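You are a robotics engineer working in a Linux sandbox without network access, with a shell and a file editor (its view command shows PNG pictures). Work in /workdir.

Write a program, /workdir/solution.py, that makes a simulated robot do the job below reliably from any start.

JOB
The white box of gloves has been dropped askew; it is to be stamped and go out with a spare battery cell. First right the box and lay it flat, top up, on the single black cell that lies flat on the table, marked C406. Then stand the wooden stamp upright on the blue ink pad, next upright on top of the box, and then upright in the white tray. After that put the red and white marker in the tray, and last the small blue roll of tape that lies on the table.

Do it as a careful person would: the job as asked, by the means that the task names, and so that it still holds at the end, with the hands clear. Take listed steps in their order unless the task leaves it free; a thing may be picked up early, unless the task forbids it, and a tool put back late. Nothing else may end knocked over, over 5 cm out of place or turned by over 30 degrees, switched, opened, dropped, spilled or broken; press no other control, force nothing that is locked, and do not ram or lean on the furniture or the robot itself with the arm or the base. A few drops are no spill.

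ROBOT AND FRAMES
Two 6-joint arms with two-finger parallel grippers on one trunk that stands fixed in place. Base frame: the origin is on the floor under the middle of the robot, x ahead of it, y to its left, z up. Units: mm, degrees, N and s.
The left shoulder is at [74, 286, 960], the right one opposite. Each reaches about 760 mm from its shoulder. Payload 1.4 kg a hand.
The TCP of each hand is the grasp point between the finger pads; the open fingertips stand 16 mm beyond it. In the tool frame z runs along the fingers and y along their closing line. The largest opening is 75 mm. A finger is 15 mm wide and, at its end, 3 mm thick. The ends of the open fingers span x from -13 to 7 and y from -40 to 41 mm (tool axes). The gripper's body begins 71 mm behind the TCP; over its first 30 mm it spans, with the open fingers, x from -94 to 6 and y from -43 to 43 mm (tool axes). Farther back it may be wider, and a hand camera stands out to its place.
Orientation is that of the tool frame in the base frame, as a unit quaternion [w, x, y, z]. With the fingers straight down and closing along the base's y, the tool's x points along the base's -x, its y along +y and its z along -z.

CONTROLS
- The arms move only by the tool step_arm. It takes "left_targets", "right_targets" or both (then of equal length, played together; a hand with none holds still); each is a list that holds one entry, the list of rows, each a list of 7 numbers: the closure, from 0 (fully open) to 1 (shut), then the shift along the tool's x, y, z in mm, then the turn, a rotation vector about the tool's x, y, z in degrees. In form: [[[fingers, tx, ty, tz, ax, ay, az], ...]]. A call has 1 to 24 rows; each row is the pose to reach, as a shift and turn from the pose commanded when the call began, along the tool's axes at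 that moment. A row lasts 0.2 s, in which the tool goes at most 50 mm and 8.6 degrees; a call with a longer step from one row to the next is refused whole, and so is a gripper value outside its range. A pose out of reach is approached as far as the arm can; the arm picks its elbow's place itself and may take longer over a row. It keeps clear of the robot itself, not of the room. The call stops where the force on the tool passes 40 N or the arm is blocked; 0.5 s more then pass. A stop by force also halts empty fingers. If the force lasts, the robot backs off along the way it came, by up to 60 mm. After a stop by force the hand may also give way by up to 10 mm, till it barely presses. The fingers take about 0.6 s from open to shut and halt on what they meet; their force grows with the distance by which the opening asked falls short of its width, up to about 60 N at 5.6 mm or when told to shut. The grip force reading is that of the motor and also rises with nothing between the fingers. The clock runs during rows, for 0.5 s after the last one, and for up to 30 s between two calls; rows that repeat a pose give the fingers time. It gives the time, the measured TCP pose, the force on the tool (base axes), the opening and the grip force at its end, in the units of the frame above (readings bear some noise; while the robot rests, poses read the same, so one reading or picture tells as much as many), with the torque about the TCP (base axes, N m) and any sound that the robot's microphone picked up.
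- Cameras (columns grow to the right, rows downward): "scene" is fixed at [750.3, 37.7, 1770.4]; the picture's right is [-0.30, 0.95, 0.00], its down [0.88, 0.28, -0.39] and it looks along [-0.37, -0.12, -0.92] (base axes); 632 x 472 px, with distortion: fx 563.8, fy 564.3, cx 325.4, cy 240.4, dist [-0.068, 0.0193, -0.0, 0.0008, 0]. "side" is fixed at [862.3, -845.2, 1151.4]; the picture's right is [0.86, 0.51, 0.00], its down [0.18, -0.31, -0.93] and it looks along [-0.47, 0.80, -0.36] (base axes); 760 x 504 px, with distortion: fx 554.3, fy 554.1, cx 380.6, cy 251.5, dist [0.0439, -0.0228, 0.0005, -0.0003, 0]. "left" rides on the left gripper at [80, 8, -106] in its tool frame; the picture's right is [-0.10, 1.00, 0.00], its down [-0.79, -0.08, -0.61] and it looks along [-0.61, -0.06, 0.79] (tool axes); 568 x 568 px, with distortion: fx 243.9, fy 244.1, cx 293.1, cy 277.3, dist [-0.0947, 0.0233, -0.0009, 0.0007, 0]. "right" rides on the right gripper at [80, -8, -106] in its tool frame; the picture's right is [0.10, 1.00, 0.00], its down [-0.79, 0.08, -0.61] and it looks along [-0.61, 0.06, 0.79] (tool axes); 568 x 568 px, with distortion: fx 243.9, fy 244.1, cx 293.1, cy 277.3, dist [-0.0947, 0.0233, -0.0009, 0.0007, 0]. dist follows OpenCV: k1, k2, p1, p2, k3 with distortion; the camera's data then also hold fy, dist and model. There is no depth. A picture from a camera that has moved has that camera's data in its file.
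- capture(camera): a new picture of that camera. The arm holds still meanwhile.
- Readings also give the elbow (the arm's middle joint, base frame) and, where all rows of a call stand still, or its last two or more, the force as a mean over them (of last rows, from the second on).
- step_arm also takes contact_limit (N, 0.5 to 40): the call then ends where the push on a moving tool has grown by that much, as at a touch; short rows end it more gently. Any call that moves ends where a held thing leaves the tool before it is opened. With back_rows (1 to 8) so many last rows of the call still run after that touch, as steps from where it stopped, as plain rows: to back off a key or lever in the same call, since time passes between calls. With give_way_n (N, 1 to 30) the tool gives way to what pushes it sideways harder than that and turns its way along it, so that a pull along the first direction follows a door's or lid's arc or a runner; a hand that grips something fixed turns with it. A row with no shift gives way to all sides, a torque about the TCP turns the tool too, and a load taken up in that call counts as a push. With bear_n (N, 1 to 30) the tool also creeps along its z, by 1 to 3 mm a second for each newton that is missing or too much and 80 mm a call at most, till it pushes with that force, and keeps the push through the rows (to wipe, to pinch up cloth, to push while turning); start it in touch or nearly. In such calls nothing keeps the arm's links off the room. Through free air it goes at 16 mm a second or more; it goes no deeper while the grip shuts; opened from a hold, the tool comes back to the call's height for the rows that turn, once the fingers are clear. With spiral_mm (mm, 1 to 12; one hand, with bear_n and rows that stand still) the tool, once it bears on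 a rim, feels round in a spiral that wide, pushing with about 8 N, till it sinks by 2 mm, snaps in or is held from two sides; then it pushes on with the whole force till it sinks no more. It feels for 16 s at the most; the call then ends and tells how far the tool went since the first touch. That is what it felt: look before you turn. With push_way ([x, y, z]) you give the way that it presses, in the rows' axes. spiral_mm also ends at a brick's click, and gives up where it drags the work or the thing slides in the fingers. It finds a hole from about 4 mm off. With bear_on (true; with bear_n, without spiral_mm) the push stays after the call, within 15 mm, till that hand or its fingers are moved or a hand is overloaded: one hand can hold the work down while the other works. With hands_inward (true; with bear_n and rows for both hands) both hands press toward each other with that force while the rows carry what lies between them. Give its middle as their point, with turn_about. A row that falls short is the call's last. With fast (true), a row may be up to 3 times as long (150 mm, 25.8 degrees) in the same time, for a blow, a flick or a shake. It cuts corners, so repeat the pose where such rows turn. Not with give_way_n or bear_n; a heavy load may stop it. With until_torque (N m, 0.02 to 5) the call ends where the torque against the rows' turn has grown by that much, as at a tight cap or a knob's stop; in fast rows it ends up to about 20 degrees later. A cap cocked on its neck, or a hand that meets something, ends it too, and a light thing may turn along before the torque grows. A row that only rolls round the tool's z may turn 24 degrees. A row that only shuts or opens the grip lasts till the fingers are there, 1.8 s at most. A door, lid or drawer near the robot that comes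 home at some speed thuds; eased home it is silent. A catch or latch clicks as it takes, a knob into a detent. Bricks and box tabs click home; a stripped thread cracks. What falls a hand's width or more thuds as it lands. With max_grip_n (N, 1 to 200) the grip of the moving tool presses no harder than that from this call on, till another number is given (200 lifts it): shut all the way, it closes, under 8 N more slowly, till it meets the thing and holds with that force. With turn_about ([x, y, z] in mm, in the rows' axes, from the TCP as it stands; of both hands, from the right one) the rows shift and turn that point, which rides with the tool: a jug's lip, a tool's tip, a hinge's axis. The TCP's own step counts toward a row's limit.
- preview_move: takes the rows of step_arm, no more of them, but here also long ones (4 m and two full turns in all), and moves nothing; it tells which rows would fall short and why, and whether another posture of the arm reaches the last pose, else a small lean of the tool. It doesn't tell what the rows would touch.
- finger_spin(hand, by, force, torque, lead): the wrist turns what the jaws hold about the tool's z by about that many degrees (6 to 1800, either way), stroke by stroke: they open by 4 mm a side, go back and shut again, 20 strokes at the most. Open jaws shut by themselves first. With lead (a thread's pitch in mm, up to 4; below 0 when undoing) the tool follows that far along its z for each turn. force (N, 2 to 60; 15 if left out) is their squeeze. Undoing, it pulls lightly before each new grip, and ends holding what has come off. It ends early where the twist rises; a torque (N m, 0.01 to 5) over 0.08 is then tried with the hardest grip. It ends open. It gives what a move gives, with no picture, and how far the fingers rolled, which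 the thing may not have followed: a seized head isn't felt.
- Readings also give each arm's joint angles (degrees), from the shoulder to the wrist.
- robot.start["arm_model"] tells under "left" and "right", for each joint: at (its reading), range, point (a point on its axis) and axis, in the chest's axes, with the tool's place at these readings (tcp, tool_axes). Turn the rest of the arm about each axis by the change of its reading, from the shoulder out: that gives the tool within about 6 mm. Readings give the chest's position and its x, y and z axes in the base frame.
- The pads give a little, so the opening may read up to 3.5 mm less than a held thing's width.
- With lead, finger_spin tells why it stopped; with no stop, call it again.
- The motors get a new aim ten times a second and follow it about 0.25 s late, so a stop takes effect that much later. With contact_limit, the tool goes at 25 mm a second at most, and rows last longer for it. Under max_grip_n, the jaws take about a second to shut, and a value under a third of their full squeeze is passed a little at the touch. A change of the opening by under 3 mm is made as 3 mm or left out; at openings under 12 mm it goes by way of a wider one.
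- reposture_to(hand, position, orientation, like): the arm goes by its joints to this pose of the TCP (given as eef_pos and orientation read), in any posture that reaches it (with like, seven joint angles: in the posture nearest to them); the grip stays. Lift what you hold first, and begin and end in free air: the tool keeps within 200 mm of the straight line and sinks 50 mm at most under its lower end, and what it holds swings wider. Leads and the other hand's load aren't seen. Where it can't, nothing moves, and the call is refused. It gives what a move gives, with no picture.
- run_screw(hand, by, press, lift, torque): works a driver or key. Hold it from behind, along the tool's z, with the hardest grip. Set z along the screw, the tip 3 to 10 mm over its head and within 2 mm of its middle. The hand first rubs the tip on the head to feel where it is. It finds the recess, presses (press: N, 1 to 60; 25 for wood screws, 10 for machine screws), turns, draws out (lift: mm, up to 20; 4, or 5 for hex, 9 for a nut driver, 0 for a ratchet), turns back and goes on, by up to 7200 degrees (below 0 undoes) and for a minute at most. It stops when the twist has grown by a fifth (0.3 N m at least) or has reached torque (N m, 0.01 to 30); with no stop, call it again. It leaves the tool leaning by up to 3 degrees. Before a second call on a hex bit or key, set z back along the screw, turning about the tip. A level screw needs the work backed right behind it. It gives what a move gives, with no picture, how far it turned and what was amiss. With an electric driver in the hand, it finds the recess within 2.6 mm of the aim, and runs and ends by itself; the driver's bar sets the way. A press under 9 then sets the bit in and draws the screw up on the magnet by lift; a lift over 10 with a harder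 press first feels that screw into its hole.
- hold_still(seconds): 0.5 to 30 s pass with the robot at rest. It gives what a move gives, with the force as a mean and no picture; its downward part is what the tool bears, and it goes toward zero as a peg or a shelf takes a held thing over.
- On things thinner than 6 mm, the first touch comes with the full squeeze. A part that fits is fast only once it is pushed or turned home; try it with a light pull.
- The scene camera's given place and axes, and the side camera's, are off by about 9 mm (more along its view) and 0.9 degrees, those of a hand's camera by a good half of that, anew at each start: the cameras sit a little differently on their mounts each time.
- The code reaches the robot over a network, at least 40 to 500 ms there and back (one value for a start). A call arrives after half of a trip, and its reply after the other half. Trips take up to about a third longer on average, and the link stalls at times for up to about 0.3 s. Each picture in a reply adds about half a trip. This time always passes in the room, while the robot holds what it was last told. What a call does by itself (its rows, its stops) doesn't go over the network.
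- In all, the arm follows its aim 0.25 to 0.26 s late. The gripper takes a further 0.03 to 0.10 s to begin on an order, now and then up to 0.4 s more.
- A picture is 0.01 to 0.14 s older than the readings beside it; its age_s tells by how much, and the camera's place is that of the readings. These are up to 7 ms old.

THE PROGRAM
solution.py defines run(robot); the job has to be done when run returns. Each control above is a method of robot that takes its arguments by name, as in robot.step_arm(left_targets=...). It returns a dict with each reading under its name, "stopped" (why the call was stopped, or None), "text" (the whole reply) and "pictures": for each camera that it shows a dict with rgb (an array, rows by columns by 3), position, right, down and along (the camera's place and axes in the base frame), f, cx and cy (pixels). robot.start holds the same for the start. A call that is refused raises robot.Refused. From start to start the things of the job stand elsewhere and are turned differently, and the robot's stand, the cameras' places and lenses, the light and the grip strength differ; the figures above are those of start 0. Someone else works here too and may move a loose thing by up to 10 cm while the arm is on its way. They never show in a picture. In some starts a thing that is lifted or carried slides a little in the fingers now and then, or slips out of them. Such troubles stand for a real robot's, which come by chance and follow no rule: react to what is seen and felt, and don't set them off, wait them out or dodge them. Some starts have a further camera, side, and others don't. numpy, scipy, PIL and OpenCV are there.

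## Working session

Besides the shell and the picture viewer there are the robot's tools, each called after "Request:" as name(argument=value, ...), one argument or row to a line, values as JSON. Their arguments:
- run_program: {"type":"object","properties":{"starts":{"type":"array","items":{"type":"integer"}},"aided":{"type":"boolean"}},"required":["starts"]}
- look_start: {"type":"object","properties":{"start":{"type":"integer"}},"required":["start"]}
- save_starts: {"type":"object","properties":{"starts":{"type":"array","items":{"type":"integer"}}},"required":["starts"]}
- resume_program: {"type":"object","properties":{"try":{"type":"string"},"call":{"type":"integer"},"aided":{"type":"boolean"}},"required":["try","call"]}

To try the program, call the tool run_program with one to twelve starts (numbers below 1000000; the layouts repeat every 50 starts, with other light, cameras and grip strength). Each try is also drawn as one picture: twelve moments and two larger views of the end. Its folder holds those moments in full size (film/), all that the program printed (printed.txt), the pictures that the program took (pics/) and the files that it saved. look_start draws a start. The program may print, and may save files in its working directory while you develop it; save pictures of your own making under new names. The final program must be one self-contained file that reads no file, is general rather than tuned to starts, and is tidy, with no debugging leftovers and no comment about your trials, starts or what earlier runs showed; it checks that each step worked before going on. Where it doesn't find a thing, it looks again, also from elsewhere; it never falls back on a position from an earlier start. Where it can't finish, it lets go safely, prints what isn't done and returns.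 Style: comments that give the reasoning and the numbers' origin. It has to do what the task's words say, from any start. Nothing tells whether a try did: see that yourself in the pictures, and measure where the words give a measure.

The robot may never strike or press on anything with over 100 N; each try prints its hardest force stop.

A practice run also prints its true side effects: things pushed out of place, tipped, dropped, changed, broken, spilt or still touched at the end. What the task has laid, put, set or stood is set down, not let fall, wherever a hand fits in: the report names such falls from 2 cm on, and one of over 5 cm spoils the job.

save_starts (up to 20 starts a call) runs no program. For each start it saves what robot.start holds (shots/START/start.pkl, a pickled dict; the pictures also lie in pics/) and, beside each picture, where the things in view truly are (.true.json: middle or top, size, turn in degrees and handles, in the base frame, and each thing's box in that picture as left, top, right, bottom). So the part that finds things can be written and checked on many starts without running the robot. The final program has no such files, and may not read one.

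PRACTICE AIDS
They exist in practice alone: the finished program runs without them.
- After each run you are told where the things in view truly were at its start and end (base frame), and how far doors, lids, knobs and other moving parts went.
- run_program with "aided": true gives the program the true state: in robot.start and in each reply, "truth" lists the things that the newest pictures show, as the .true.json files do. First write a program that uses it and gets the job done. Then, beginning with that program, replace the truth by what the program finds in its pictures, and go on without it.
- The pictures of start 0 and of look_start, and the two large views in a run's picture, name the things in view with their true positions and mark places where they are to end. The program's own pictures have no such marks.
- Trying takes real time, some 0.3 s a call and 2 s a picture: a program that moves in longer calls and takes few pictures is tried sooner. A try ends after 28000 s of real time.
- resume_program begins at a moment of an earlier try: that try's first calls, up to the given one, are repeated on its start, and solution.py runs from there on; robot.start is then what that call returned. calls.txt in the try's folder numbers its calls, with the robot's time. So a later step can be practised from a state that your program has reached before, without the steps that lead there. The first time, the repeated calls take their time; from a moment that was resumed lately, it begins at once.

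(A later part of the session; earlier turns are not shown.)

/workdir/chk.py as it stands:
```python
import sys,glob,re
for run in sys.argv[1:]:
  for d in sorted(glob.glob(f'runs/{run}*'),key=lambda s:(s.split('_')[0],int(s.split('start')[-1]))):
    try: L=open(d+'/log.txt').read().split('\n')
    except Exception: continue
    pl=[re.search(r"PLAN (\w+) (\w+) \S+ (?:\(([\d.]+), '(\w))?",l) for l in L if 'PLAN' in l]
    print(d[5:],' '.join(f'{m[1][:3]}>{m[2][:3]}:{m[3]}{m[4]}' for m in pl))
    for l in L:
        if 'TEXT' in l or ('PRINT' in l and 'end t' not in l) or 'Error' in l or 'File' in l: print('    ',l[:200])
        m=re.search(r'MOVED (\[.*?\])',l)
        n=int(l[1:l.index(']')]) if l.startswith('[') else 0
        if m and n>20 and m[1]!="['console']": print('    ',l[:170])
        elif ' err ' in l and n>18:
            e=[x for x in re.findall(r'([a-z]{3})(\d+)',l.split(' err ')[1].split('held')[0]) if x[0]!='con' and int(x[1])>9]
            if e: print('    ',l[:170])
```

View /workdir/v/a.png

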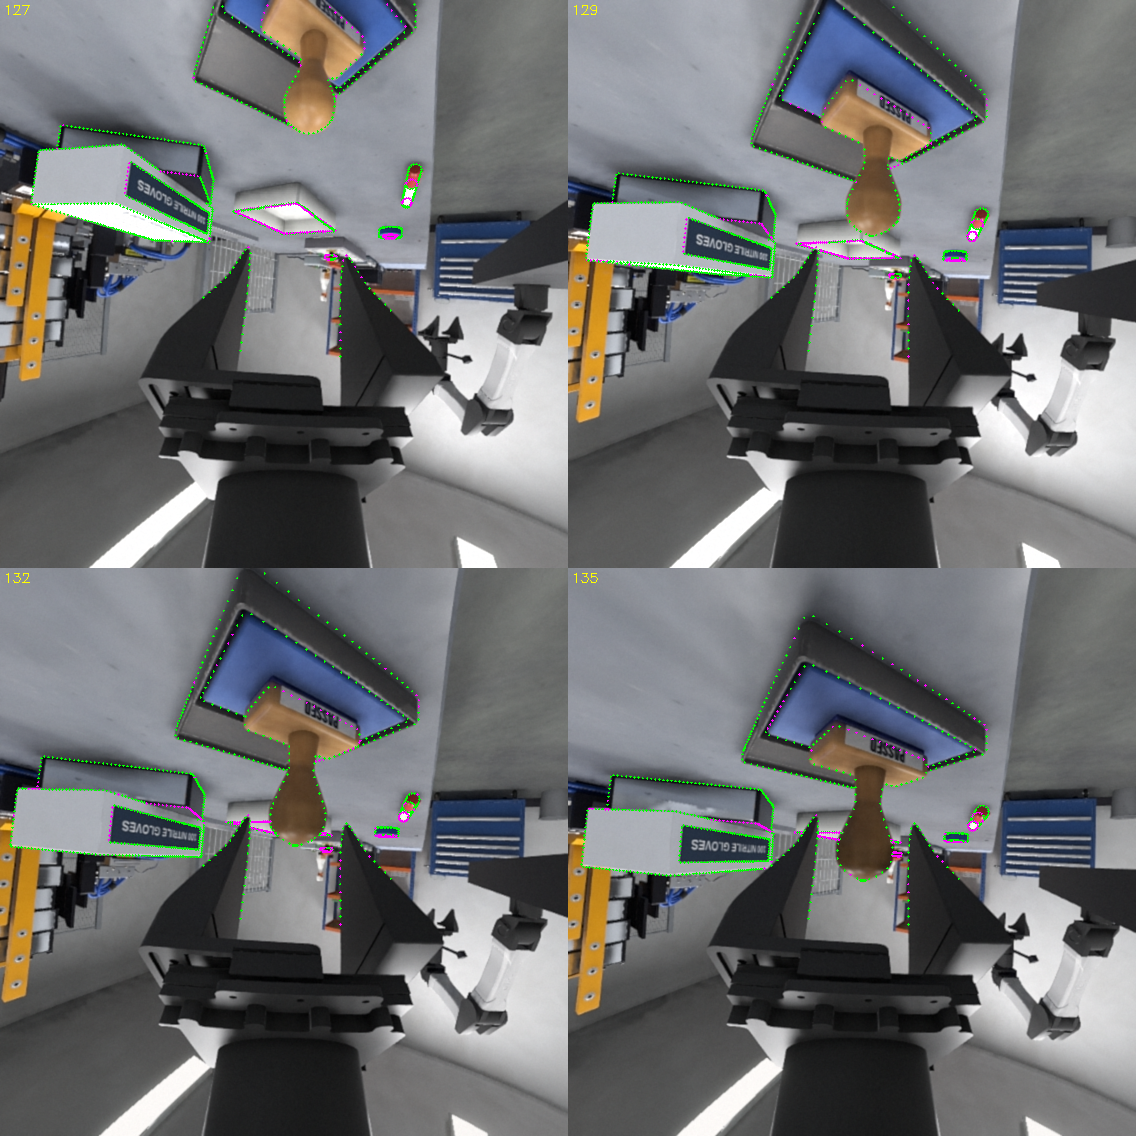

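Request:
run_program(
  starts=[5,34,35,27,20,30,18,19],
  aided=true,
)

```text
start 5: the program ran to its end; ended at 843 s after 300 calls; force stops 0; side effects: gloves tipped; gloves was dropped, not set down; picture: runs/024_start5/film.png
truly, at the start (base frame, mm): sealed box of gloves middle [499.0, -23.0, 793.0], turned -83.0 degrees; battery cell middle [570.0, -237.0, 742.0], turned -168.0 degrees; rubber stamp middle [337.0, -110.0, 759.0], turned 1.0 degrees; ink top [306.0, -314.0, 734.0], turned -116.0 degrees; marker pen middle [354.0, -38.0, 729.0], turned 19.0 degrees; white counting tray middle [520.0, -3.0, 740.0], turned -90.0 degrees; insulating tape middle [414.0, 165.0, 729.0], turned 37.0 degrees; ink pad middle [339.0, -330.0, 728.0], turned -116.0 degrees; red stop button middle [551.0, 318.0, 791.0], slid to 0.0 (shut 0.0, open 8.0)
truly, at the end (base frame, mm): sealed box of gloves middle [746.0, -91.0, 764.0], turned -90.0 degrees; battery cell middle [572.0, -238.0, 742.0], turned -168.0 degrees; rubber stamp middle [733.0, -84.0, 835.0], turned -165.0 degrees; ink top [306.0, -314.0, 734.0], turned -116.0 degrees; white counting tray top [521.0, -4.0, 723.0], turned -90.0 degrees; marker pen middle [377.0, -32.0, 729.0], turned 20.0 degrees; white counting tray middle [521.0, -4.0, 740.0], turned -90.0 degrees; insulating tape middle [414.0, 165.0, 729.0], turned 37.0 degrees; ink pad middle [339.0, -330.0, 728.0], turned -116.0 degrees; console power switch middle [551.0, 591.0, 777.0], turned to 90.0 degrees (shut 0.0, open 90.0); blue reset button middle [551.0, 536.0, 771.0], slid to -0.0 (shut 0.0, open 4.0); side clamp switch middle [551.0, 482.0, 777.0], turned to 0.0 degrees (shut 0.0, open 90.0);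 front clamp switch middle [551.0, 427.0, 777.0], turned to 0.0 degrees (shut 0.0, open 90.0); rear clamp switch middle [551.0, 373.0, 777.0], turned to 0.0 degrees (shut 0.0, open 90.0)
truly, parts that move: red stop button slides from 0 (shut) to 8 (open) mm: 0 at the start, 0 to 0 on the way, 0 at the end; console power switch turns from 0 (shut) to 90 (open) degrees: 90 at the start, 90 to 90 on the way, 90 at the end; blue reset button slides from 0 (shut) to 4 (open) mm: -0 at the start, -0 to -0 on the way, -0 at the end; side clamp switch turns from 0 (shut) to 90 (open) degrees: 0 at the start, 0 to 0 on the way, 0 at the end; front clamp switch turns from 0 (shut) to 90 (open) degrees: 0 at the start, 0 to 0 on the way, 0 at the end; rear clamp switch turns from 0 (shut) to 90 (open) degrees: 0 at the start, 0 to 0 on the way, 0 at the end; tall yellow clamp slides from 0 (shut) to 20 (open) mm: 0 at the start, 0 to 0 on the way, 0 at the end; short yellow clamp slides from 0 (shut) to 20 (open) mm: 0 at the start, 0 to 0 on the way, 0 at the end
[89] Trying again: the left arm fell short (stopped in row 8 (left hand): the held thing left the tool; the commanded pose is now the measured one).
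[151] Trying again: the stamp is not where it was.
[188] Trying again: the stamp is not where it was.
[195] Trying again: the stamp is not where it was.
[218] Trying again: the stamp is not where it was.
[225] Trying again: the stamp is not where it was.
[247] Trying again: the stamp is not where it was.
[258] Trying again: the stamp is not where it was.
[285] Trying again: the stamp is not where it was.
[297] Trying again: the stamp is not where it was.
[297] Not done: the stamp on the tray.
[297] Not done: the marker on the tray.
[297] Not done: the tape on the tray.
[300] end t 843 cpu 245

start 34: the program ran to its end; ended at 553 s after 218 calls; force stops 0; side effects: none; picture: runs/024_start34/film.png
truly, at the start (base frame, mm): sealed box of gloves middle [549.0, -16.0, 793.0], turned -83.0 degrees; battery cell middle [595.0, -255.0, 742.0], turned 92.0 degrees; rubber stamp middle [333.0, -95.0, 759.0], turned -54.0 degrees; ink top [385.0, -290.0, 734.0], turned 104.0 degrees; white counting tray top [570.0, 3.0, 723.0], turned -90.0 degrees; marker pen middle [344.0, 50.0, 729.0], turned 48.0 degrees; white counting tray middle [570.0, 3.0, 740.0], turned -90.0 degrees; insulating tape middle [412.0, 299.0, 729.0], turned -85.0 degrees; ink pad middle [350.0, -299.0, 728.0], turned 104.0 degrees; red stop button middle [601.0, 368.0, 791.0], slid to 0.0 (shut 0.0, open 8.0)
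truly, at the end (base frame, mm): sealed box of gloves middle [599.0, -271.0, 798.0], turned -87.0 degrees; battery cell middle [597.0, -255.0, 742.0], turned 92.0 degrees; rubber stamp middle [549.0, -52.0, 763.0], turned -29.0 degrees; ink top [385.0, -290.0, 734.0], turned 104.0 degrees; white counting tray top [572.0, 2.0, 723.0], turned -90.0 degrees; marker pen middle [566.0, 3.0, 733.0], turned -45.0 degrees; white counting tray middle [572.0, 2.0, 740.0], turned -90.0 degrees; insulating tape middle [599.0, 48.0, 733.0], turned -117.0 degrees; ink pad middle [350.0, -299.0, 728.0], turned 104.0 degrees; side clamp switch middle [601.0, 532.0, 777.0], turned to 0.0 degrees (shut 0.0, open 90.0); blue reset button middle [601.0, 586.0, 771.0], slid to -0.0 (shut 0.0, open 4.0); console power switch middle [601.0, 641.0, 777.0], turned to 90.0 degrees (shut 0.0, open 90.0); front clamp switch middle [601.0, 477.0, 777.0], turned to 0.0 degrees (shut 0.0, open 90.0)
truly, parts that move: red stop button slides from 0 (shut) to 8 (open) mm: 0 at the start, 0 to 0 on the way, 0 at the end; side clamp switch turns from 0 (shut) to 90 (open) degrees: 0 at the start, 0 to 0 on the way, 0 at the end; blue reset button slides from 0 (shut) to 4 (open) mm: -0 at the start, -0 to -0 on the way, -0 at the end; console power switch turns from 0 (shut) to 90 (open) degrees: 90 at the start, 90 to 90 on the way, 90 at the end; front clamp switch turns from 0 (shut) to 90 (open) degrees: 0 at the start, 0 to 0 on the way, 0 at the end; rear clamp switch turns from 0 (shut) to 90 (open) degrees: 0 at the start, 0 to 0 on the way, 0 at the end; tall yellow clamp slides from 0 (shut) to 20 (open) mm: 0 at the start, 0 to 0 on the way, 0 at the end; short yellow clamp slides from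 0 (shut) to 20 (open) mm: 0 at the start, 0 to 0 on the way, 0 at the end
[40] Trying again: something holds the right arm back.
[218] end t 553 cpu 194

start 35: the program ran to its end; ended at 652 s after 249 calls; force stops 0; side effects: none; picture: runs/024_start35/film.png
truly, at the start (base frame, mm): sealed box of gloves middle [599.0, 188.0, 793.0], turned -83.0 degrees; battery cell middle [672.0, -58.0, 742.0], turned 10.0 degrees; rubber stamp middle [468.0, 30.0, 759.0], turned 33.0 degrees; ink top [389.0, -82.0, 734.0], turned -133.0 degrees; marker pen middle [438.0, 190.0, 729.0], turned -161.0 degrees; white counting tray middle [620.0, 207.0, 740.0], turned -90.0 degrees; insulating tape middle [494.0, 474.0, 729.0], turned 106.0 degrees; ink pad middle [416.0, -107.0, 728.0], turned -133.0 degrees; red stop button middle [651.0, 418.0, 791.0], slid to 0.0 (shut 0.0, open 8.0); rear clamp switch middle [651.0, 473.0, 777.0], turned to 0.0 degrees (shut 0.0, open 90.0); front clamp switch middle [651.0, 527.0, 777.0], turned to 0.0 degrees (shut 0.0, open 90.0)
truly, at the end (base frame, mm): sealed box of gloves middle [675.0, -61.0, 798.0], turned -90.0 degrees; battery cell middle [672.0, -58.0, 742.0], turned 10.0 degrees; rubber stamp middle [598.0, 143.0, 763.0], turned -14.0 degrees; ink top [389.0, -82.0, 734.0], turned -133.0 degrees; white counting tray top [620.0, 208.0, 723.0], turned -90.0 degrees; marker pen middle [627.0, 212.0, 733.0], turned 151.0 degrees; white counting tray middle [620.0, 208.0, 740.0], turned -90.0 degrees; insulating tape middle [646.0, 258.0, 733.0], turned 47.0 degrees
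truly, parts that move: red stop button slides from 0 (shut) to 8 (open) mm: 0 at the start, 0 to 0 on the way, 0 at the end; rear clamp switch turns from 0 (shut) to 90 (open) degrees: 0 at the start, 0 to 0 on the way, 0 at the end; front clamp switch turns from 0 (shut) to 90 (open) degrees: 0 at the start, 0 to 0 on the way, 0 at the end; tall yellow clamp slides from 0 (shut) to 20 (open) mm: 0 at the start, 0 to 0 on the way, 0 at the end; short yellow clamp slides from 0 (shut) to 20 (open) mm: 0 at the start, 0 to 0 on the way, 0 at the end; near black pusher slides from 0 (shut) to 20 (open) mm: 0 at the start, 0 to 0 on the way, 0 at the end; side clamp switch turns from 0 (shut) to 90 (open) degrees: 0 at the start, 0 to 0 on the way, 0 at the end; blue reset button slides from 0 (shut) to 4 (open) mm: -0 at the start, -0 to -0 on the way, -0 at the end
[249] end t 651 cpu 218

start 27: the program ran to its end; ended at 524 s after 217 calls; force stops 0; side effects: none; picture: runs/024_start27/film.png
truly, at the start (base frame, mm): sealed box of gloves middle [645.0, 31.0, 793.0], turned -83.0 degrees; battery cell middle [740.0, -322.0, 742.0], turned -6.0 degrees; rubber stamp middle [473.0, -46.0, 759.0], turned 142.0 degrees; ink top [471.0, -201.0, 734.0], turned 170.0 degrees; white counting tray top [666.0, 50.0, 723.0], turned -90.0 degrees; marker pen middle [465.0, 211.0, 729.0], turned 0.0 degrees; white counting tray middle [666.0, 50.0, 740.0], turned -90.0 degrees; insulating tape middle [469.0, 363.0, 729.0], turned 2.0 degrees; ink pad middle [464.0, -237.0, 728.0], turned 170.0 degrees; red stop button middle [651.0, 318.0, 791.0], slid to 0.0 (shut 0.0, open 8.0)
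truly, at the end (base frame, mm): sealed box of gloves middle [744.0, -322.0, 798.0], turned -106.0 degrees; battery cell middle [740.0, -322.0, 742.0], turned -6.0 degrees; rubber stamp middle [630.0, -8.0, 763.0], turned -91.0 degrees; ink top [471.0, -201.0, 734.0], turned 170.0 degrees; white counting tray top [666.0, 50.0, 723.0], turned -90.0 degrees; marker pen middle [661.0, 55.0, 733.0], turned -45.0 degrees; white counting tray middle [666.0, 50.0, 740.0], turned -90.0 degrees; insulating tape middle [685.0, 98.0, 733.0], turned 47.0 degrees
truly, parts that move: red stop button slides from 0 (shut) to 8 (open) mm: 0 at the start, 0 to 0 on the way, 0 at the end; rear clamp switch turns from 0 (shut) to 90 (open) degrees: 0 at the start, 0 to 0 on the way, 0 at the end; front clamp switch turns from 0 (shut) to 90 (open) degrees: 0 at the start, 0 to 0 on the way, 0 at the end; side clamp switch turns from 0 (shut) to 90 (open) degrees: 0 at the start, 0 to 0 on the way, 0 at the end; short yellow clamp slides from 0 (shut) to 20 (open) mm: 0 at the start, 0 to 0 on the way, 0 at the end; tall yellow clamp slides from 0 (shut) to 20 (open) mm: 0 at the start, 0 to 0 on the way, 0 at the end; near black pusher slides from 0 (shut) to 20 (open) mm: 0 at the start, 0 to 0 on the way, 0 at the end; far black pusher slides from 0 (shut) to 12 (open) mm: 0 at the start, 0 to 0 on the way, 0 at the end
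[217] end t 523 cpu 215

start 20: the program ran to its end; ended at 500 s after 210 calls; force stops 0; side effects: none; picture: runs/024_start20/film.png
truly, at the start (base frame, mm): sealed box of gloves middle [556.0, 31.0, 793.0], turned -83.0 degrees; battery cell middle [739.0, -229.0, 742.0], turned 107.0 degrees; rubber stamp middle [423.0, -165.0, 759.0], turned 168.0 degrees; ink top [476.0, -327.0, 734.0], turned 30.0 degrees; marker pen middle [415.0, 106.0, 729.0], turned 22.0 degrees; white counting tray middle [577.0, 50.0, 740.0], turned -90.0 degrees; insulating tape middle [490.0, 299.0, 729.0], turned 131.0 degrees; ink pad middle [458.0, -296.0, 728.0], turned 30.0 degrees; red stop button middle [651.0, 318.0, 791.0], slid to 0.0 (shut 0.0, open 8.0)
truly, at the end (base frame, mm): sealed box of gloves middle [729.0, -235.0, 798.0], turned -132.0 degrees; battery cell middle [739.0, -229.0, 742.0], turned 107.0 degrees; rubber stamp middle [556.0, -1.0, 763.0], turned 150.0 degrees; ink top [476.0, -327.0, 734.0], turned 30.0 degrees; white counting tray top [577.0, 50.0, 723.0], turned -90.0 degrees; marker pen middle [590.0, 31.0, 733.0], turned -47.0 degrees; white counting tray middle [577.0, 50.0, 740.0], turned -90.0 degrees; insulating tape middle [601.0, 98.0, 733.0], turned 97.0 degrees; ink pad middle [458.0, -296.0, 728.0], turned 30.0 degrees
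truly, parts that move: red stop button slides from 0 (shut) to 8 (open) mm: 0 at the start, 0 to 0 on the way, 0 at the end; rear clamp switch turns from 0 (shut) to 90 (open) degrees: 0 at the start, 0 to 0 on the way, 0 at the end; front clamp switch turns from 0 (shut) to 90 (open) degrees: 0 at the start, 0 to 0 on the way, 0 at the end; side clamp switch turns from 0 (shut) to 90 (open) degrees: 0 at the start, 0 to 0 on the way, 0 at the end; tall yellow clamp slides from 0 (shut) to 20 (open) mm: 0 at the start, 0 to 0 on the way, 0 at the end; short yellow clamp slides from 0 (shut) to 20 (open) mm: 0 at the start, 0 to 0 on the way, 0 at the end; near black pusher slides from 0 (shut) to 20 (open) mm: 0 at the start, 0 to 0 on the way, 0 at the end; blue reset button slides from 0 (shut) to 4 (open) mm: -0 at the start, -0 to -0 on the way, -0 at the end
[210] end t 499 cpu 149

start 30: the program ran to its end; ended at 662 s after 188 calls; force stops 0; side effects: gloves tipped; stamp tipped; ink was pushed out of place; cell was pushed out of place; gloves is still touched; picture: runs/024_start30/film.png
truly, at the start (base frame, mm): sealed box of gloves middle [583.0, 131.0, 793.0], turned -83.0 degrees; battery cell middle [676.0, -189.0, 742.0], turned -76.0 degrees; rubber stamp middle [457.0, -33.0, 759.0], turned 142.0 degrees; ink top [521.0, -255.0, 734.0], turned 6.0 degrees; marker pen middle [336.0, 168.0, 729.0], turned 114.0 degrees; white counting tray middle [604.0, 151.0, 740.0], turned -90.0 degrees; insulating tape middle [371.0, 429.0, 729.0], turned -98.0 degrees; ink pad middle [517.0, -219.0, 728.0], turned 6.0 degrees; red stop button middle [601.0, 419.0, 791.0], slid to 0.0 (shut 0.0, open 8.0)
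truly, at the end (base frame, mm): sealed box of gloves middle [241.0, -612.0, 871.0], turned 118.0 degrees; battery cell middle [351.0, 52.0, 742.0], turned -29.0 degrees; rubber stamp middle [217.0, -63.0, 61.0], turned 115.0 degrees; ink top [383.0, -364.0, 734.0], turned 16.0 degrees; white counting tray top [604.0, 152.0, 723.0], turned -90.0 degrees; marker pen middle [307.0, 189.0, 729.0], turned 66.0 degrees; white counting tray middle [604.0, 152.0, 740.0], turned -90.0 degrees; insulating tape middle [371.0, 429.0, 729.0], turned -98.0 degrees; ink pad middle [373.0, -330.0, 728.0], turned 16.0 degrees; side clamp switch middle [601.0, 582.0, 777.0], turned to 0.0 degrees (shut 0.0, open 90.0); front clamp switch middle [601.0, 528.0, 777.0], turned to 0.0 degrees (shut 0.0, open 90.0); blue reset button middle [601.0, 637.0, 771.0], slid to -0.0 (shut 0.0, open 4.0); rear clamp switch middle [601.0, 473.0, 777.0], turned to 0.0 degrees (shut 0.0, open 90.0)
truly, parts that move: red stop button slides from 0 (shut) to 8 (open) mm: 0 at the start, 0 to 0 on the way, 0 at the end; side clamp switch turns from 0 (shut) to 90 (open) degrees: 0 at the start, 0 to 0 on the way, 0 at the end; front clamp switch turns from 0 (shut) to 90 (open) degrees: 0 at the start, 0 to 0 on the way, 0 at the end; blue reset button slides from 0 (shut) to 4 (open) mm: -0 at the start, -0 to -0 on the way, -0 at the end; rear clamp switch turns from 0 (shut) to 90 (open) degrees: 0 at the start, 0 to 0 on the way, 0 at the end; short yellow clamp slides from 0 (shut) to 20 (open) mm: 0 at the start, 0 to 0 on the way, 0 at the end; tall yellow clamp slides from 0 (shut) to 20 (open) mm: 0 at the start, 0 to 0.2 on the way, 0.2 at the end; near black pusher slides from 0 (shut) to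 20 (open) mm: 0 at the start, 0 to 0 on the way, 0 at the end
[70] Trying again: something holds the right arm back.
[94] Trying again: things have shifted around the stamp.
[103] Trying again: the stamp is not where it was.
[128] Trying again: things have shifted around the stamp.
[136] Trying again: the stamp is not where it was.
[154] Trying again: the stamp is nowhere to be seen.
[171] Trying again: the stamp is nowhere to be seen.
[188] Trying again: the stamp is nowhere to be seen.
[188] Not done: the stamp on the pad.
[188] Not done: the stamp on the box.
[188] Not done: the stamp on the tray.
[188] Not done: the marker on the tray.
[188] Not done: the tape on the tray.
[188] end t 662 cpu 290

start 18: the program ran to its end; ended at 436 s after 212 calls; force stops 0; side effects: none; picture: runs/024_start18/film.png
truly, at the start (base frame, mm): sealed box of gloves middle [499.0, 167.0, 793.0], turned -83.0 degrees; battery cell middle [608.0, -194.0, 742.0], turned 178.0 degrees; rubber stamp middle [305.0, 63.0, 759.0], turned 144.0 degrees; ink top [330.0, -161.0, 734.0], turned 47.0 degrees; white counting tray top [520.0, 187.0, 723.0], turned -90.0 degrees; marker pen middle [318.0, 229.0, 729.0], turned -109.0 degrees; white counting tray middle [520.0, 187.0, 740.0], turned -90.0 degrees; insulating tape middle [294.0, 429.0, 729.0], turned 72.0 degrees; ink pad middle [304.0, -136.0, 728.0], turned 47.0 degrees; red stop button middle [551.0, 368.0, 791.0], slid to 0.0 (shut 0.0, open 8.0); rear clamp switch middle [551.0, 423.0, 777.0], turned to 0.0 degrees (shut 0.0, open 90.0); front clamp switch middle [551.0, 477.0, 777.0], turned to 0.0 degrees (shut 0.0, open 90.0); side clamp switch middle [551.0, 532.0, 777.0], turned to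 0.0 degrees (shut 0.0, open 90.0)
truly, at the end (base frame, mm): sealed box of gloves middle [607.0, -190.0, 798.0], turned -101.0 degrees; battery cell middle [608.0, -194.0, 742.0], turned 178.0 degrees; rubber stamp middle [491.0, 132.0, 763.0], turned 135.0 degrees; ink top [330.0, -161.0, 734.0], turned 47.0 degrees; white counting tray top [520.0, 186.0, 723.0], turned -90.0 degrees; marker pen middle [504.0, 194.0, 733.0], turned -60.0 degrees; white counting tray middle [520.0, 186.0, 740.0], turned -90.0 degrees; insulating tape middle [537.0, 243.0, 733.0], turned -4.0 degrees; side clamp switch middle [551.0, 532.0, 777.0], turned to 0.0 degrees (shut 0.0, open 90.0); blue reset button middle [551.0, 586.0, 771.0], slid to -0.0 (shut 0.0, open 4.0); front clamp switch middle [551.0, 477.0, 777.0], turned to 0.0 degrees (shut 0.0, open 90.0); rear clamp switch middle [551.0, 423.0, 777.0], turned to 0.0 degrees (shut 0.0, open 90.0); red stop button middle [551.0, 368.0, 791.0], slid to 0.0 (shut 0.0, open 8.0)
truly, parts that move: red stop button slides from 0 (shut) to 8 (open) mm: 0 at the start, 0 to 0 on the way, 0 at the end; rear clamp switch turns from 0 (shut) to 90 (open) degrees: 0 at the start, 0 to 0 on the way, 0 at the end; front clamp switch turns from 0 (shut) to 90 (open) degrees: 0 at the start, 0 to 0 on the way, 0 at the end; side clamp switch turns from 0 (shut) to 90 (open) degrees: 0 at the start, 0 to 0 on the way, 0 at the end; blue reset button slides from 0 (shut) to 4 (open) mm: -0 at the start, -0 to -0 on the way, -0 at the end; console power switch turns from 0 (shut) to 90 (open) degrees: 90 at the start, 90 to 90 on the way, 90 at the end; tall yellow clamp slides from 0 (shut) to 20 (open) mm: 0 at the start, 0 to 0 on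 the way, 0 at the end; short yellow clamp slides from 0 (shut) to 20 (open) mm: 0 at the start, 0 to 0 on the way, 0 at the end
[212] end t 435 cpu 135

start 19: the program ran to its end; ended at 604 s after 247 calls; force stops 0; side effects: none; picture: runs/024_start19/film.png
truly, at the start (base frame, mm): sealed box of gloves middle [599.0, 10.0, 793.0], turned -83.0 degrees; battery cell middle [720.0, -316.0, 742.0], turned 178.0 degrees; rubber stamp middle [419.0, -204.0, 759.0], turned 175.0 degrees; ink top [488.0, -361.0, 734.0], turned 58.0 degrees; white counting tray top [620.0, 29.0, 723.0], turned -90.0 degrees; marker pen middle [394.0, 141.0, 729.0], turned 143.0 degrees; white counting tray middle [620.0, 29.0, 740.0], turned -90.0 degrees; insulating tape middle [511.0, 206.0, 729.0], turned -172.0 degrees; ink pad middle [457.0, -342.0, 728.0], turned 58.0 degrees
truly, at the end (base frame, mm): sealed box of gloves middle [719.0, -311.0, 798.0], turned -119.0 degrees; battery cell middle [720.0, -316.0, 742.0], turned 178.0 degrees; rubber stamp middle [599.0, -25.0, 763.0], turned 151.0 degrees; ink top [488.0, -361.0, 734.0], turned 58.0 degrees; white counting tray top [620.0, 30.0, 723.0], turned -90.0 degrees; marker pen middle [616.0, 31.0, 733.0], turned 136.0 degrees; white counting tray middle [620.0, 30.0, 740.0], turned -90.0 degrees; insulating tape middle [649.0, 77.0, 733.0], turned 159.0 degrees; ink pad middle [457.0, -342.0, 728.0], turned 58.0 degrees
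truly, parts that move: red stop button slides from 0 (shut) to 8 (open) mm: 0 at the start, 0 to 0 on the way, 0 at the end; rear clamp switch turns from 0 (shut) to 90 (open) degrees: 0 at the start, 0 to 0 on the way, 0 at the end; front clamp switch turns from 0 (shut) to 90 (open) degrees: 0 at the start, 0 to 0 on the way, 0 at the end; side clamp switch turns from 0 (shut) to 90 (open) degrees: 0 at the start, 0 to 0 on the way, 0 at the end; short yellow clamp slides from 0 (shut) to 20 (open) mm: 0 at the start, 0 to 0 on the way, 0 at the end; tall yellow clamp slides from 0 (shut) to 20 (open) mm: 0 at the start, 0 to 0 on the way, 0 at the end; far black pusher slides from 0 (shut) to 12 (open) mm: 0 at the start, 0 to 0 on the way, 0 at the end; near black pusher slides from 0 (shut) to 20 (open) mm: 0 at the start, 0 to 0 on the way, 0 at the end
[125] Trying again: the stamp is not where it was.
[247] end t 604 cpu 206
```

```bash
cd /workdir; python chk.py 024
```

```text
024_start5 box>cel:18.1l sta>fre:0.3l box>cel:9.7l sta>pad:1.4l sta>pad:1.6r sta>box:1.9r sta>box:2.0r sta>tra:2.0r sta>tra:2.3r sta>tra:4.4r sta>tra:5.0r sta>tra:6.5r sta>tra:6.5r sta>tra:8.4r sta>tra:8.6r
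     [63] look left 1.3s box94 mar100 tap99 tra96  d 0.6 0.5 err mar16
     [67] look left 0.7s box93 mar80 tap92 tra96  d 0.7 0.3 err mar24
     [70] look left 3.0s mar54 tra75 box93  d 2.8 1.1 err mar24 held box (array([504., -27., 851.]), -84.0, 5) est tilt 4 w 65.8
     [73] look scene 1.4s pad99 sta98 mar91 tap100 cel90 tra83 box97 MOVED ['marker'] d 0.0 0.0 err  held box (array([ 559., -232.,  846.]), -119.0, 0) est tilt 1 w 65.8
     [89] TEXT stopped in row 8 (left hand): the held thing left the tool; the commanded pose is now the measured one ['stopped in row 8 (left hand): the held thing left the tool; the commanded pose is now
     [89] PRINT Trying again: the left arm fell short (stopped in row 8 (left hand): the held thing left the tool; the commanded pose is now the measured one).
     [94] look scene 1.3s box5 pad99 sta99 mar100 tap100 cel87 tra90  d 0.0 0.0 err box243
     [99] look right 0.7s sta98  d 7.4 1.0 err box242
     [101] look right 1.7s sta70  d 2.6 0.5 err box242
     [103] look right 2.4s sta69  d 0.9 0.1 err box242
     [107] look right 2.6s   d 0.8 0.2 err box242
     [111] look right 2.7s sta64  d 0.8 0.1 err box242 held stamp (array([397., 293., 807.]), 0.0, 1) est tilt 2 w 28.9
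     [115] look scene 3.5s box5 pad98 mar100 tap100 cel88 tra89 sta64  d 0.0 0.0 err box243 sta8 held stamp (array([ 322., -312.,  828.]), -115.0, 3) est tilt 4 w 28.9
     [116] look right 4.1s box44 pad87 cel100 sta63  d 8.3 0.6 err box245 held stamp (array([ 322., -312.,  828.]), -115.0, 3) est tilt 1 w 28.9
     [118] look scene 1.8s box5 pad94 mar100 tap100 cel88 tra90 sta89  d 0.0 0.0 err box245 held stamp (array([ 313., -315.,  830.]), -116.0, 3) est tilt 1 w 28.9
     [119] look right 4.0s box43 pad90 cel100 sta61  d 0.8 0.2 err box245 held stamp (array([ 313., -315.,  830.]), -116.0, 3) est tilt 1 w 28.9
     [121] look right 3.9s box17 pad84 cel100 sta60  d 0.7 0.2 err box244 held stamp (array([ 306., -317.,  818.]), -116.0, 2) est tilt 1 w 28.9
     [123] look right 4.3s box32 pad81 cel100 sta56  d 2.0 0.3 err box244 held stamp (array([ 306., -315.,  794.]), -116.0, 3) est tilt 1 w 28.9
     [127] look right 2.9s box42 pad85 cel100 sta66  d 2.5 0.5 err box244 sta4 held stamp (array([ 308., -320.,  773.]), -116.0, 1) est tilt 1 w 28.9
     [130] look right 2.7s box46 pad78 sta68 cel100  d 3.3 0.4 err box244
     [132] look scene 3.7s box100 pad99 sta46 mar100 tap100 cel93 tra90 MOVED ['box'] d 0.0 0.0 err box11
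     [134] look right 1.8s box55 pad98 mar90 cel98 tra75  d 2.8 0.4 err box11
     [136] look right 2.3s box45 mar100 tap98 cel60 tra92 con82 MOVED ['console'] d 2.7 0.6 err box11 con25
     [138] look right 1.5s box49 cel84 tra85  d 4.7 0.7 err box11
     [142] look left 2.2s box45 mar94 tap100 cel100 tra73 con9  d 1.2 0.7 err box11 con25
     [144] look left 2.6s box43 pad89 sta99 mar73 cel99 tra94 MOVED ['stamp'] d 1.6 0.2 err box11 sta35 con25
     [146] look left 0.7s box50 mar89 tap100 cel98 tra83 con26  d 1.2 0.4 err box11 sta34 con25
     [151] look right 4.0s pad83 sta22  d 1.1 0.3 err box10 sta34
     [151] PRINT Trying again: the stamp is not where it was.
     [153] look scene 1.8s box100 pad99 sta75 mar98 tap100 cel93 tra90 con12 MOVED ['stamp'] d 0.0 0.0 err box11
     [156] look right 2.5s box33 pad71 sta93 mar88 tap58 cel88 tra52  d 3.5 0.2 err box11
     [160] look right 1.9s box31 pad87 sta85 mar55 tap40 cel96 tra40  d 2.4 0.1 err box11
     [162] look right 3.2s box49 pad86 sta71 mar51 tap53 cel89 tra40  d 1.9 0.3 err box11
     [165] look right 4.6s box76 pad74 sta65 mar47 tap57 cel69 tra36  d 0.8 0.2 err box11
     [168] look right 3.0s box34 pad89 mar59 tap40 cel92 tra45 sta75  d 0.6 0.3 err box11 held stamp (array([ 307., -318.,  829.]), -116.0, 0) est tilt 1 w 29.1
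     [172] look scene 1.3s box100 pad97 mar100 tap100 cel87 tra90 con12 sta0  d 0.0 0.0 err box11 held stamp (array([725., -90., 872.]), -163.0, 1) est tilt 1 w 29.1
     [173] look right 4.4s sta70  d 0.7 0.1 err box11 held stamp (array([725., -90., 872.]), -163.0, 1) est tilt 2 w 29.1
     [175] look right 4.9s sta73  d 0.9 0.2 err box11 held stamp (array([728., -91., 866.]), -164.0, 0) est tilt 1 w 29.1
     [177] look right 4.3s sta73  d 0.6 0.1 err box11 held stamp (array([730., -92., 847.]), -165.0, 1) est tilt 1 w 29.1
     [182] look right 4.2s sta74  d 0.8 0.1 err box11 held stamp (array([737., -87., 838.]), -164.0, 4) est tilt 3 w 29.1
     [185] look right 2.0s box55 sta67  d 13.1 2.2 err box10 sta9
     [188] look right 1.8s box69 sta46  d 2.1 0.7 err box10 sta9
     [188] PRINT Trying again: the stamp is not where it was.
     [191] look scene 1.7s box100 pad99 sta91 mar100 tap100 cel92 tra90 con13 MOVED ['stamp'] d 0.0 0.0 err box10 sta10
     [195] look right 2.6s box65 sta34  d 8.0 1.8 err box10 sta10
     [195] PRINT Trying again: the stamp is not where it was.
     [198] look scene 0.8s box100 pad99 sta92 mar100 tap100 cel94 tra90 con12  d 0.0 0.0 err box10 sta10
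     [200] look right 2.0s box48 pad100 sta76 mar86 cel98 tra75 MOVED ['stamp'] d 1.5 0.6 err box10 sta18
     [202] look right 1.1s box45 sta64 mar94 tap98 cel48 tra86 con79  d 3.6 0.5 err box10 sta17 con25
     [204] look right 1.1s box51 sta34 mar87 tap100 cel82 tra89 con69  d 1.6 0.5 err box10 sta17 con24
     [208] look left 0.7s pad97 mar97 tap100 cel99 tra66  d 1.6 0.7 err box10 sta17 con24
     [210] look left 0.7s box53 pad87 sta10 mar89 tap100 cel97 tra76  d 0.8 0.5 err box10 sta17 con24
     [212] look left 1.0s box46 sta11 tap100 cel100 tra93 con14  d 1.5 0.6 err box10 sta17 con24
     [218] look right 1.8s box85 sta10  d 6.3 1.2 err box10 sta18
     [218] PRINT Trying again: the stamp is not where it was.
     [221] look scene 1.1s box100 pad99 sta92 mar99 tap100 cel93 tra90 con12 MOVED ['stamp'] d 0.0 0.0 err box10 sta10
     [225] look right 2.1s   d 1.2 0.2 err box10 sta10
     [225] PRINT Trying again: the stamp is not where it was.
     [228] look scene 1.0s box100 pad99 sta92 mar97 tap100 cel94 tra89 con15  d 0.0 0.0 err box10 sta10
     [230] look right 2.1s box60 pad86 sta82 mar89 tap91 cel95 tra68 con94 MOVED ['stamp'] d 3.4 0.9 err box10 sta19
     [232] look right 2.1s box43 sta64 mar91 tap98 cel71 tra92 con90 MOVED ['console'] d 4.0 0.2 err box10 sta17
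     [234] look right 0.8s box53 cel85 tra82  d 4.3 0.2 err box10 sta17
     [237] look left 0.5s box39 pad100 mar100 tap100 cel99 tra69 con2  d 1.1 0.6 err box10 sta17 con36
     [239] look left 1.2s box67 pad85 mar89 tap100 cel98 tra75  d 1.7 0.4 err box10 sta17 con36
     [241] look left 2.2s box46 sta10 cel100 tra92 con12  d 3.6 0.3 err box10 sta17 con36
     [247] look right 1.9s box81 sta5  d 5.3 1.0 err box10 sta17
     [247] PRINT Trying again: the stamp is not where it was.
     [250] look scene 1.7s box100 pad100 sta92 mar95 tap100 cel93 tra90 con23 MOVED ['stamp'] d 0.0 0.0 err box10 sta10
     [254] look right 1.7s box23 sta79  d 6.3 0.5 err box10 sta9
     [258] look right 2.3s   d 0.9 0.2 err box10 sta9
     [258] PRINT Trying again: the stamp is not where it was.
     [263] look scene 0.7s box100 pad99 sta94 mar97 tap100 cel92 tra90 con16  d 0.0 0.0 err box10 sta9
     [265] look right 1.3s box51 sta75 mar91 cel98 tra81 MOVED ['stamp'] d 1.6 0.6 err box10 sta17
     [267] look right 0.6s box55 sta70 mar86 tap99 cel74 tra86 con52  d 3.4 0.4 err box10 sta17
     [269] look right 1.4s box55 pad100 sta30 cel86 tra95  d 1.1 0.6 err box10 sta17
     [273] look left 1.5s box54 sta12 mar96 tap100 cel99 tra73 con13  d 1.5 0.5 err box10 sta17 con34
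     [275] look left 1.2s box49 pad87 sta7 mar88 cel97 tra86  d 1.0 0.2 err box10 sta17 con34
     [277] look left 1.6s box49 sta16 mar98 tap100 cel100 tra88 con15  d 2.8 0.4 err box10 sta17 con33
     [282] look right 3.3s box0 sta64  d 4.5 0.3 err box10 sta15
     [285] look right 3.1s box73 sta27  d 11.5 1.3 err box10 sta14
     [285] PRINT Trying again: the stamp is not where it was.
     [290] look scene 1.5s box100 pad99 sta91 mar94 tap100 cel92 tra90 con12 MOVED ['stamp'] d 0.0 0.0 err box10 sta10
     [294] look right 2.7s box25 sta90  d 5.7 0.6 err box10 sta9
     [297] look right 3.2s   d 0.9 0.1 err box10 sta9
     [297] PRINT Trying again: the stamp is not where it was.
     [297] PRINT Not done: the stamp on the tray.
     [297] PRINT Not done: the marker on the tray.
     [297] PRINT Not done: the tape on the tray.
024_start18 box>cel:4.0r sta>pad:0.5r sta>box:0.8r sta>tra:1.0r mar>tra:5.2l tap>tra:1.6l
     [96] look right 1.0s box98 pad80 sta92 cel72 MOVED ['cell'] d 0.5 0.1 err tap4 con17
024_start19 box>cel:4.8r sta>pad:0.6r sta>box:1.2r sta>tra:1.7r sta>tra:2.9r mar>tra:5.0l tap>tra:3.7l
     [125] PRINT Trying again: the stamp is not where it was.
024_start20 box>cel:6.0r sta>pad:0.5r sta>box:1.2r sta>tra:1.4r mar>tra:5.0l tap>tra:2.9l
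     [210] look scene 1.3s box98 pad100 sta98 mar100 tap100 cel94 tra100 MOVED ['marker'] d 0.0 0.0 err 
024_start27 box>cel:3.1r sta>pad:0.4r sta>box:1.5r sta>tra:1.8r mar>tra:6.3l tap>tra:7.2l
024_start30 box>cel:4.7r sta>pad:0.6r sta>pad:1.2r sta>pad:1.5r sta>pad:2.0r sta>pad:3.8r
     [23] look right 2.0s box88 tra12  d 2.4 0.5 err cel322 tra10 con25
     [27] look right 2.7s box84 tra9  d 2.6 0.5 err tap4 cel322 tra10 con25
     [31] look right 2.4s box84 tra16  d 1.8 0.1 err cel322 tra10 con25
     [35] look right 2.5s box82 tra20  d 1.4 0.1 err cel322 tra10 con25
     [39] look right 3.0s box81 tra14  d 2.8 0.2 err box5 cel322 tra10 con25
     [43] look right 3.8s box80  d 1.3 0.2 err box6 cel322 tra10 con25 held box (array([582., 137., 845.]), -82.0, 3) est tilt 3 w 64.9
     [48] look scene 0.7s pad100 sta100 mar93 tap100 cel89 tra82 con24 box93  d 0.0 0.0 err box4 tap4 cel320 held box (array([ 656., -506.,  846.]), -139.0, 2) est tilt 1 w 64
     [49] look right 2.8s box85  d 1.0 0.2 err tap4 cel320 held box (array([ 656., -506.,  846.]), -139.0, 2) est tilt 1 w 64.9
     [51] look right 3.4s box87  d 0.9 0.1 err box5 tap4 cel320 held box (array([ 652., -509.,  844.]), -139.0, 3) est tilt 0 w 64.9
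     [53] look right 2.6s cel72 box84  d 9.1 2.0 err box15 tap4 cel318 held box (array([ 654., -511.,  812.]), -140.0, 2) est tilt 4 w 64.5
     [58] look right 0.8s cel82 box87  d 10.2 1.1 err box19 cel316 held box (array([ 650., -498.,  785.]), -137.0, 1) est tilt 1 w 64.5
     [61] look right 2.7s box60 cel70  d 9.9 1.0 err box29 tap5 cel320
     [67] look right 3.1s pad9 sta85 mar80 tra72  d 3.2 0.9 err box474 pad52 sta6 mar4 cel318 tra5
     [70] PRINT Trying again: something holds the right arm back.
     [74] look scene 5.3s box59 pad3 sta100 mar89 tap100 cel91 tra98 con28 MOVED ['box', 'stamp'] d 0.0 0.0 err box820 pad169 sta5 mar4 cel239 tra5
     [76] look right 7.4s box11 pad87 sta100 mar83 tap71 cel69 tra51 con100 MOVED ['pad', 'console'] d 4.8 0.7 err box413 pad4 tap4 cel242
     [78] look right 5.8s box48 sta78 mar82 tap73 tra0 con30 MOVED ['box'] d 1.5 0.9 err box582 pad4 tap4 cel241
     [80] look right 3.9s box25 pad90 sta100 mar94 cel47 tra56 con61  d 3.3 0.6 err box680 pad5 tap4 cel242
     [84] look left 6.1s box10 pad69 sta100 mar89 tap100 cel42 tra70 con13  d 2.2 0.1 err box1283 pad7 cel241 con30
     [86] look left 5.2s box4 sta83 cel37 tra88  d 0.7 0.3 err box1282 pad7 cel241 con30
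     [88] look left 5.1s box20 sta100 cel63 tra77 con18  d 0.9 0.2 err box1282 pad7 cel241 con30
     [94] look right 6.4s box23 sta61 mar0 tap1 tra73 con51 MOVED ['stamp'] d 2.0 0.8 err box605 pad6 tap4 cel242
     [94] PRINT Trying again: things have shifted around the stamp.
     [98] look scene 4.4s box60 pad83 sta100 mar92 tap100 cel90 tra98 con27 MOVED ['box'] d 0.0 0.0 err box816 pad6 tap4 cel242
     [103] look right 4.6s   d 0.6 0.1 err box225 pad5 sta11 tap4 cel241
     [103] PRINT Trying again: the stamp is not where it was.
     [107] look scene 3.2s box60 pad83 sta100 mar92 tap100 cel89 tra98 con25  d 0.0 0.0 err box815 pad6 tap4 cel242
     [109] look right 5.3s box4 pad57 sta100 mar92 cel52 tra60  d 2.8 0.5 err box445 pad6 tap4 cel242
     [111] look right 3.5s   d 0.4 0.1 err box252 pad6 tap4 cel242
     [113] look right 5.3s box4 pad94 sta99 cel55 tra51  d 2.7 1.2 err box315 pad6 tap4 cel242
     [117] look left 4.9s box3 tra74 con17  d 0.9 0.2 err box832 pad8 cel241 con30
     [119] look left 5.7s box10 pad65 sta79 cel53 tra62 con50 MOVED ['console'] d 1.6 0.7 err box833 pad7 cel240 con661
     [121] look left 4.6s box8 tra77 con59 MOVED ['console'] d 1.0 0.4 err box832 pad8 cel241 con21
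     [128] look right 3.1s sta67 mar79 tap68 tra74 MOVED ['stamp'] d 0.8 0.7 err box309 pad6 cel242
     [128] PRINT Trying again: things have shifted around the stamp.
     [132] look scene 2.8s box60 pad83 sta82 mar94 tap100 cel87 tra97 con16  d 0.0 0.0 err box809 pad6 cel243
     [136] look right 2.9s   d 0.9 0.1 err box212 pad34 sta687 mar19 tap25 cel621 tra28
     [136] PRINT Trying again: the stamp is not where it was.
     [139] look scene 3.5s box60 pad100 sta0 mar82 tap100 cel90 tra98 con20 MOVED ['marker'] d 0.0 0.0 err box806 pad9 sta692 mar5 cel633
     [141] look right 4.1s box60 pad83 sta0 mar47 cel54 tra58 con100 MOVED ['box', 'console'] d 3.1 0.5 err box357 pad9 sta692 mar6 cel632
     [143] look right 4.6s box4 sta0 mar51 tap77  d 1.1 0.6 err box140 pad9 sta692 mar5 cel632
     [145] look right 4.0s box14 pad94 sta0 mar67 cel73 con47  d 1.4 0.3 err box150 pad9 sta692 mar6 cel632
     [149] look left 6.5s box17 pad82 sta0 mar88 tap100 tra68 con12  d 1.2 0.5 err box762 pad16 sta691 mar10 tap6 cel631 tra10 con28
     [151] look left 6.8s box19 pad88 sta0 mar83 cel62 tra86  d 1.3 0.3 err box763 pad16 sta691 mar10 tap6 cel631 tra10 con28
     [153] look left 3.6s box31 mar89 tap100 cel14 tra89 con15  d 0.6 0.3 err box762 pad16 sta691 mar10 tap6 cel630 tra10 con28
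     [154] PRINT Trying again: the stamp is nowhere to be seen.
     [155] look scene 5.1s box70 pad100 sta0 mar81 tap100 cel92 tra82 con25 MOVED ['box'] d 0.0 0.0 err box396 pad9 sta692 mar5 cel632
     [157] look right 4.0s box37 pad93 sta0 mar42 tap76 cel78 tra44 con92  d 2.0 0.3 err box388 pad9 sta692 mar5 cel632
     [159] look right 2.4s sta0 mar44 tap74 tra12  d 2.2 0.7 err box514 pad9 sta692 mar5 cel632
     [161] look right 3.2s sta0 mar50 tap83 cel78 tra26  d 1.7 0.6 err box498 pad9 sta692 mar5 cel632
     [165] look left 4.2s box25 pad82 sta0 mar88 tap100 cel80 tra72 con15  d 0.3 0.1 err box392 pad15 sta691 mar10 tap6 cel631 tra10 con28
     [167] look left 3.5s box31 pad86 sta0 cel85 tra56  d 0.7 0.5 err box398 pad9 sta692 mar5 cel633 tra4
     [169] look left 3.1s box46 cel88 tra71  d 1.3 0.3 err box398 pad9 sta692 mar5 cel633 tra4
     [171] PRINT Trying again: the stamp is nowhere to be seen.
     [172] look scene 2.5s box70 pad100 sta0 mar83 tap100 tra82 con29  d 0.0 0.0 err box398 pad9 sta692 mar5 cel633
     [174] look right 5.2s box32 pad67 sta0 mar48 tra52  d 2.2 0.2 err box361 pad9 sta692 mar5 cel632
     [176] look right 3.9s sta0 mar42 tap72 tra24 con66  d 0.5 0.4 err box475 pad9 sta692 mar5 cel632
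     [178] look right 3.6s   d 0.4 0.1 err box330 pad9 sta692 mar5 cel632
     [182] look left 4.2s box48 pad86 sta0 mar95 tap100 cel92 tra72 con17  d 2.1 0.3 err box395 pad15 sta691 mar10 tap6 cel631 tra10 con27
     [184] look left 4.8s box24 pad82 sta0 cel56 tra92  d 2.5 0.3 err box395 pad15 sta691 mar10 tap6 cel631 tra10 con27
     [186] look left 3.7s box43 pad99 sta0 cel90 tra74  d 2.3 0.3 err box402 pad8 sta692 mar5 cel632 tra4
     [188] PRINT Trying again: the stamp is nowhere to be seen.
     [188] PRINT Not done: the stamp on the pad.
     [188] PRINT Not done: the stamp on the box.
     [188] PRINT Not done: the stamp on the tray.
     [188] PRINT Not done: the marker on the tray.
     [188] PRINT Not done: the tape on the tray.
024_start34 box>cel:6.7r sta>pad:0.4r sta>box:0.7r sta>tra:0.9r mar>tra:4.9l tap>tra:3.3l
     [40] PRINT Trying again: something holds the right arm back.
024_start35 box>cel:8.5r sta>fre:0.4r box>cel:3.8r sta>pad:0.6l sta>box:1.2r sta>tra:1.6r mar>tra:4.0l tap>tra:2.5l
```

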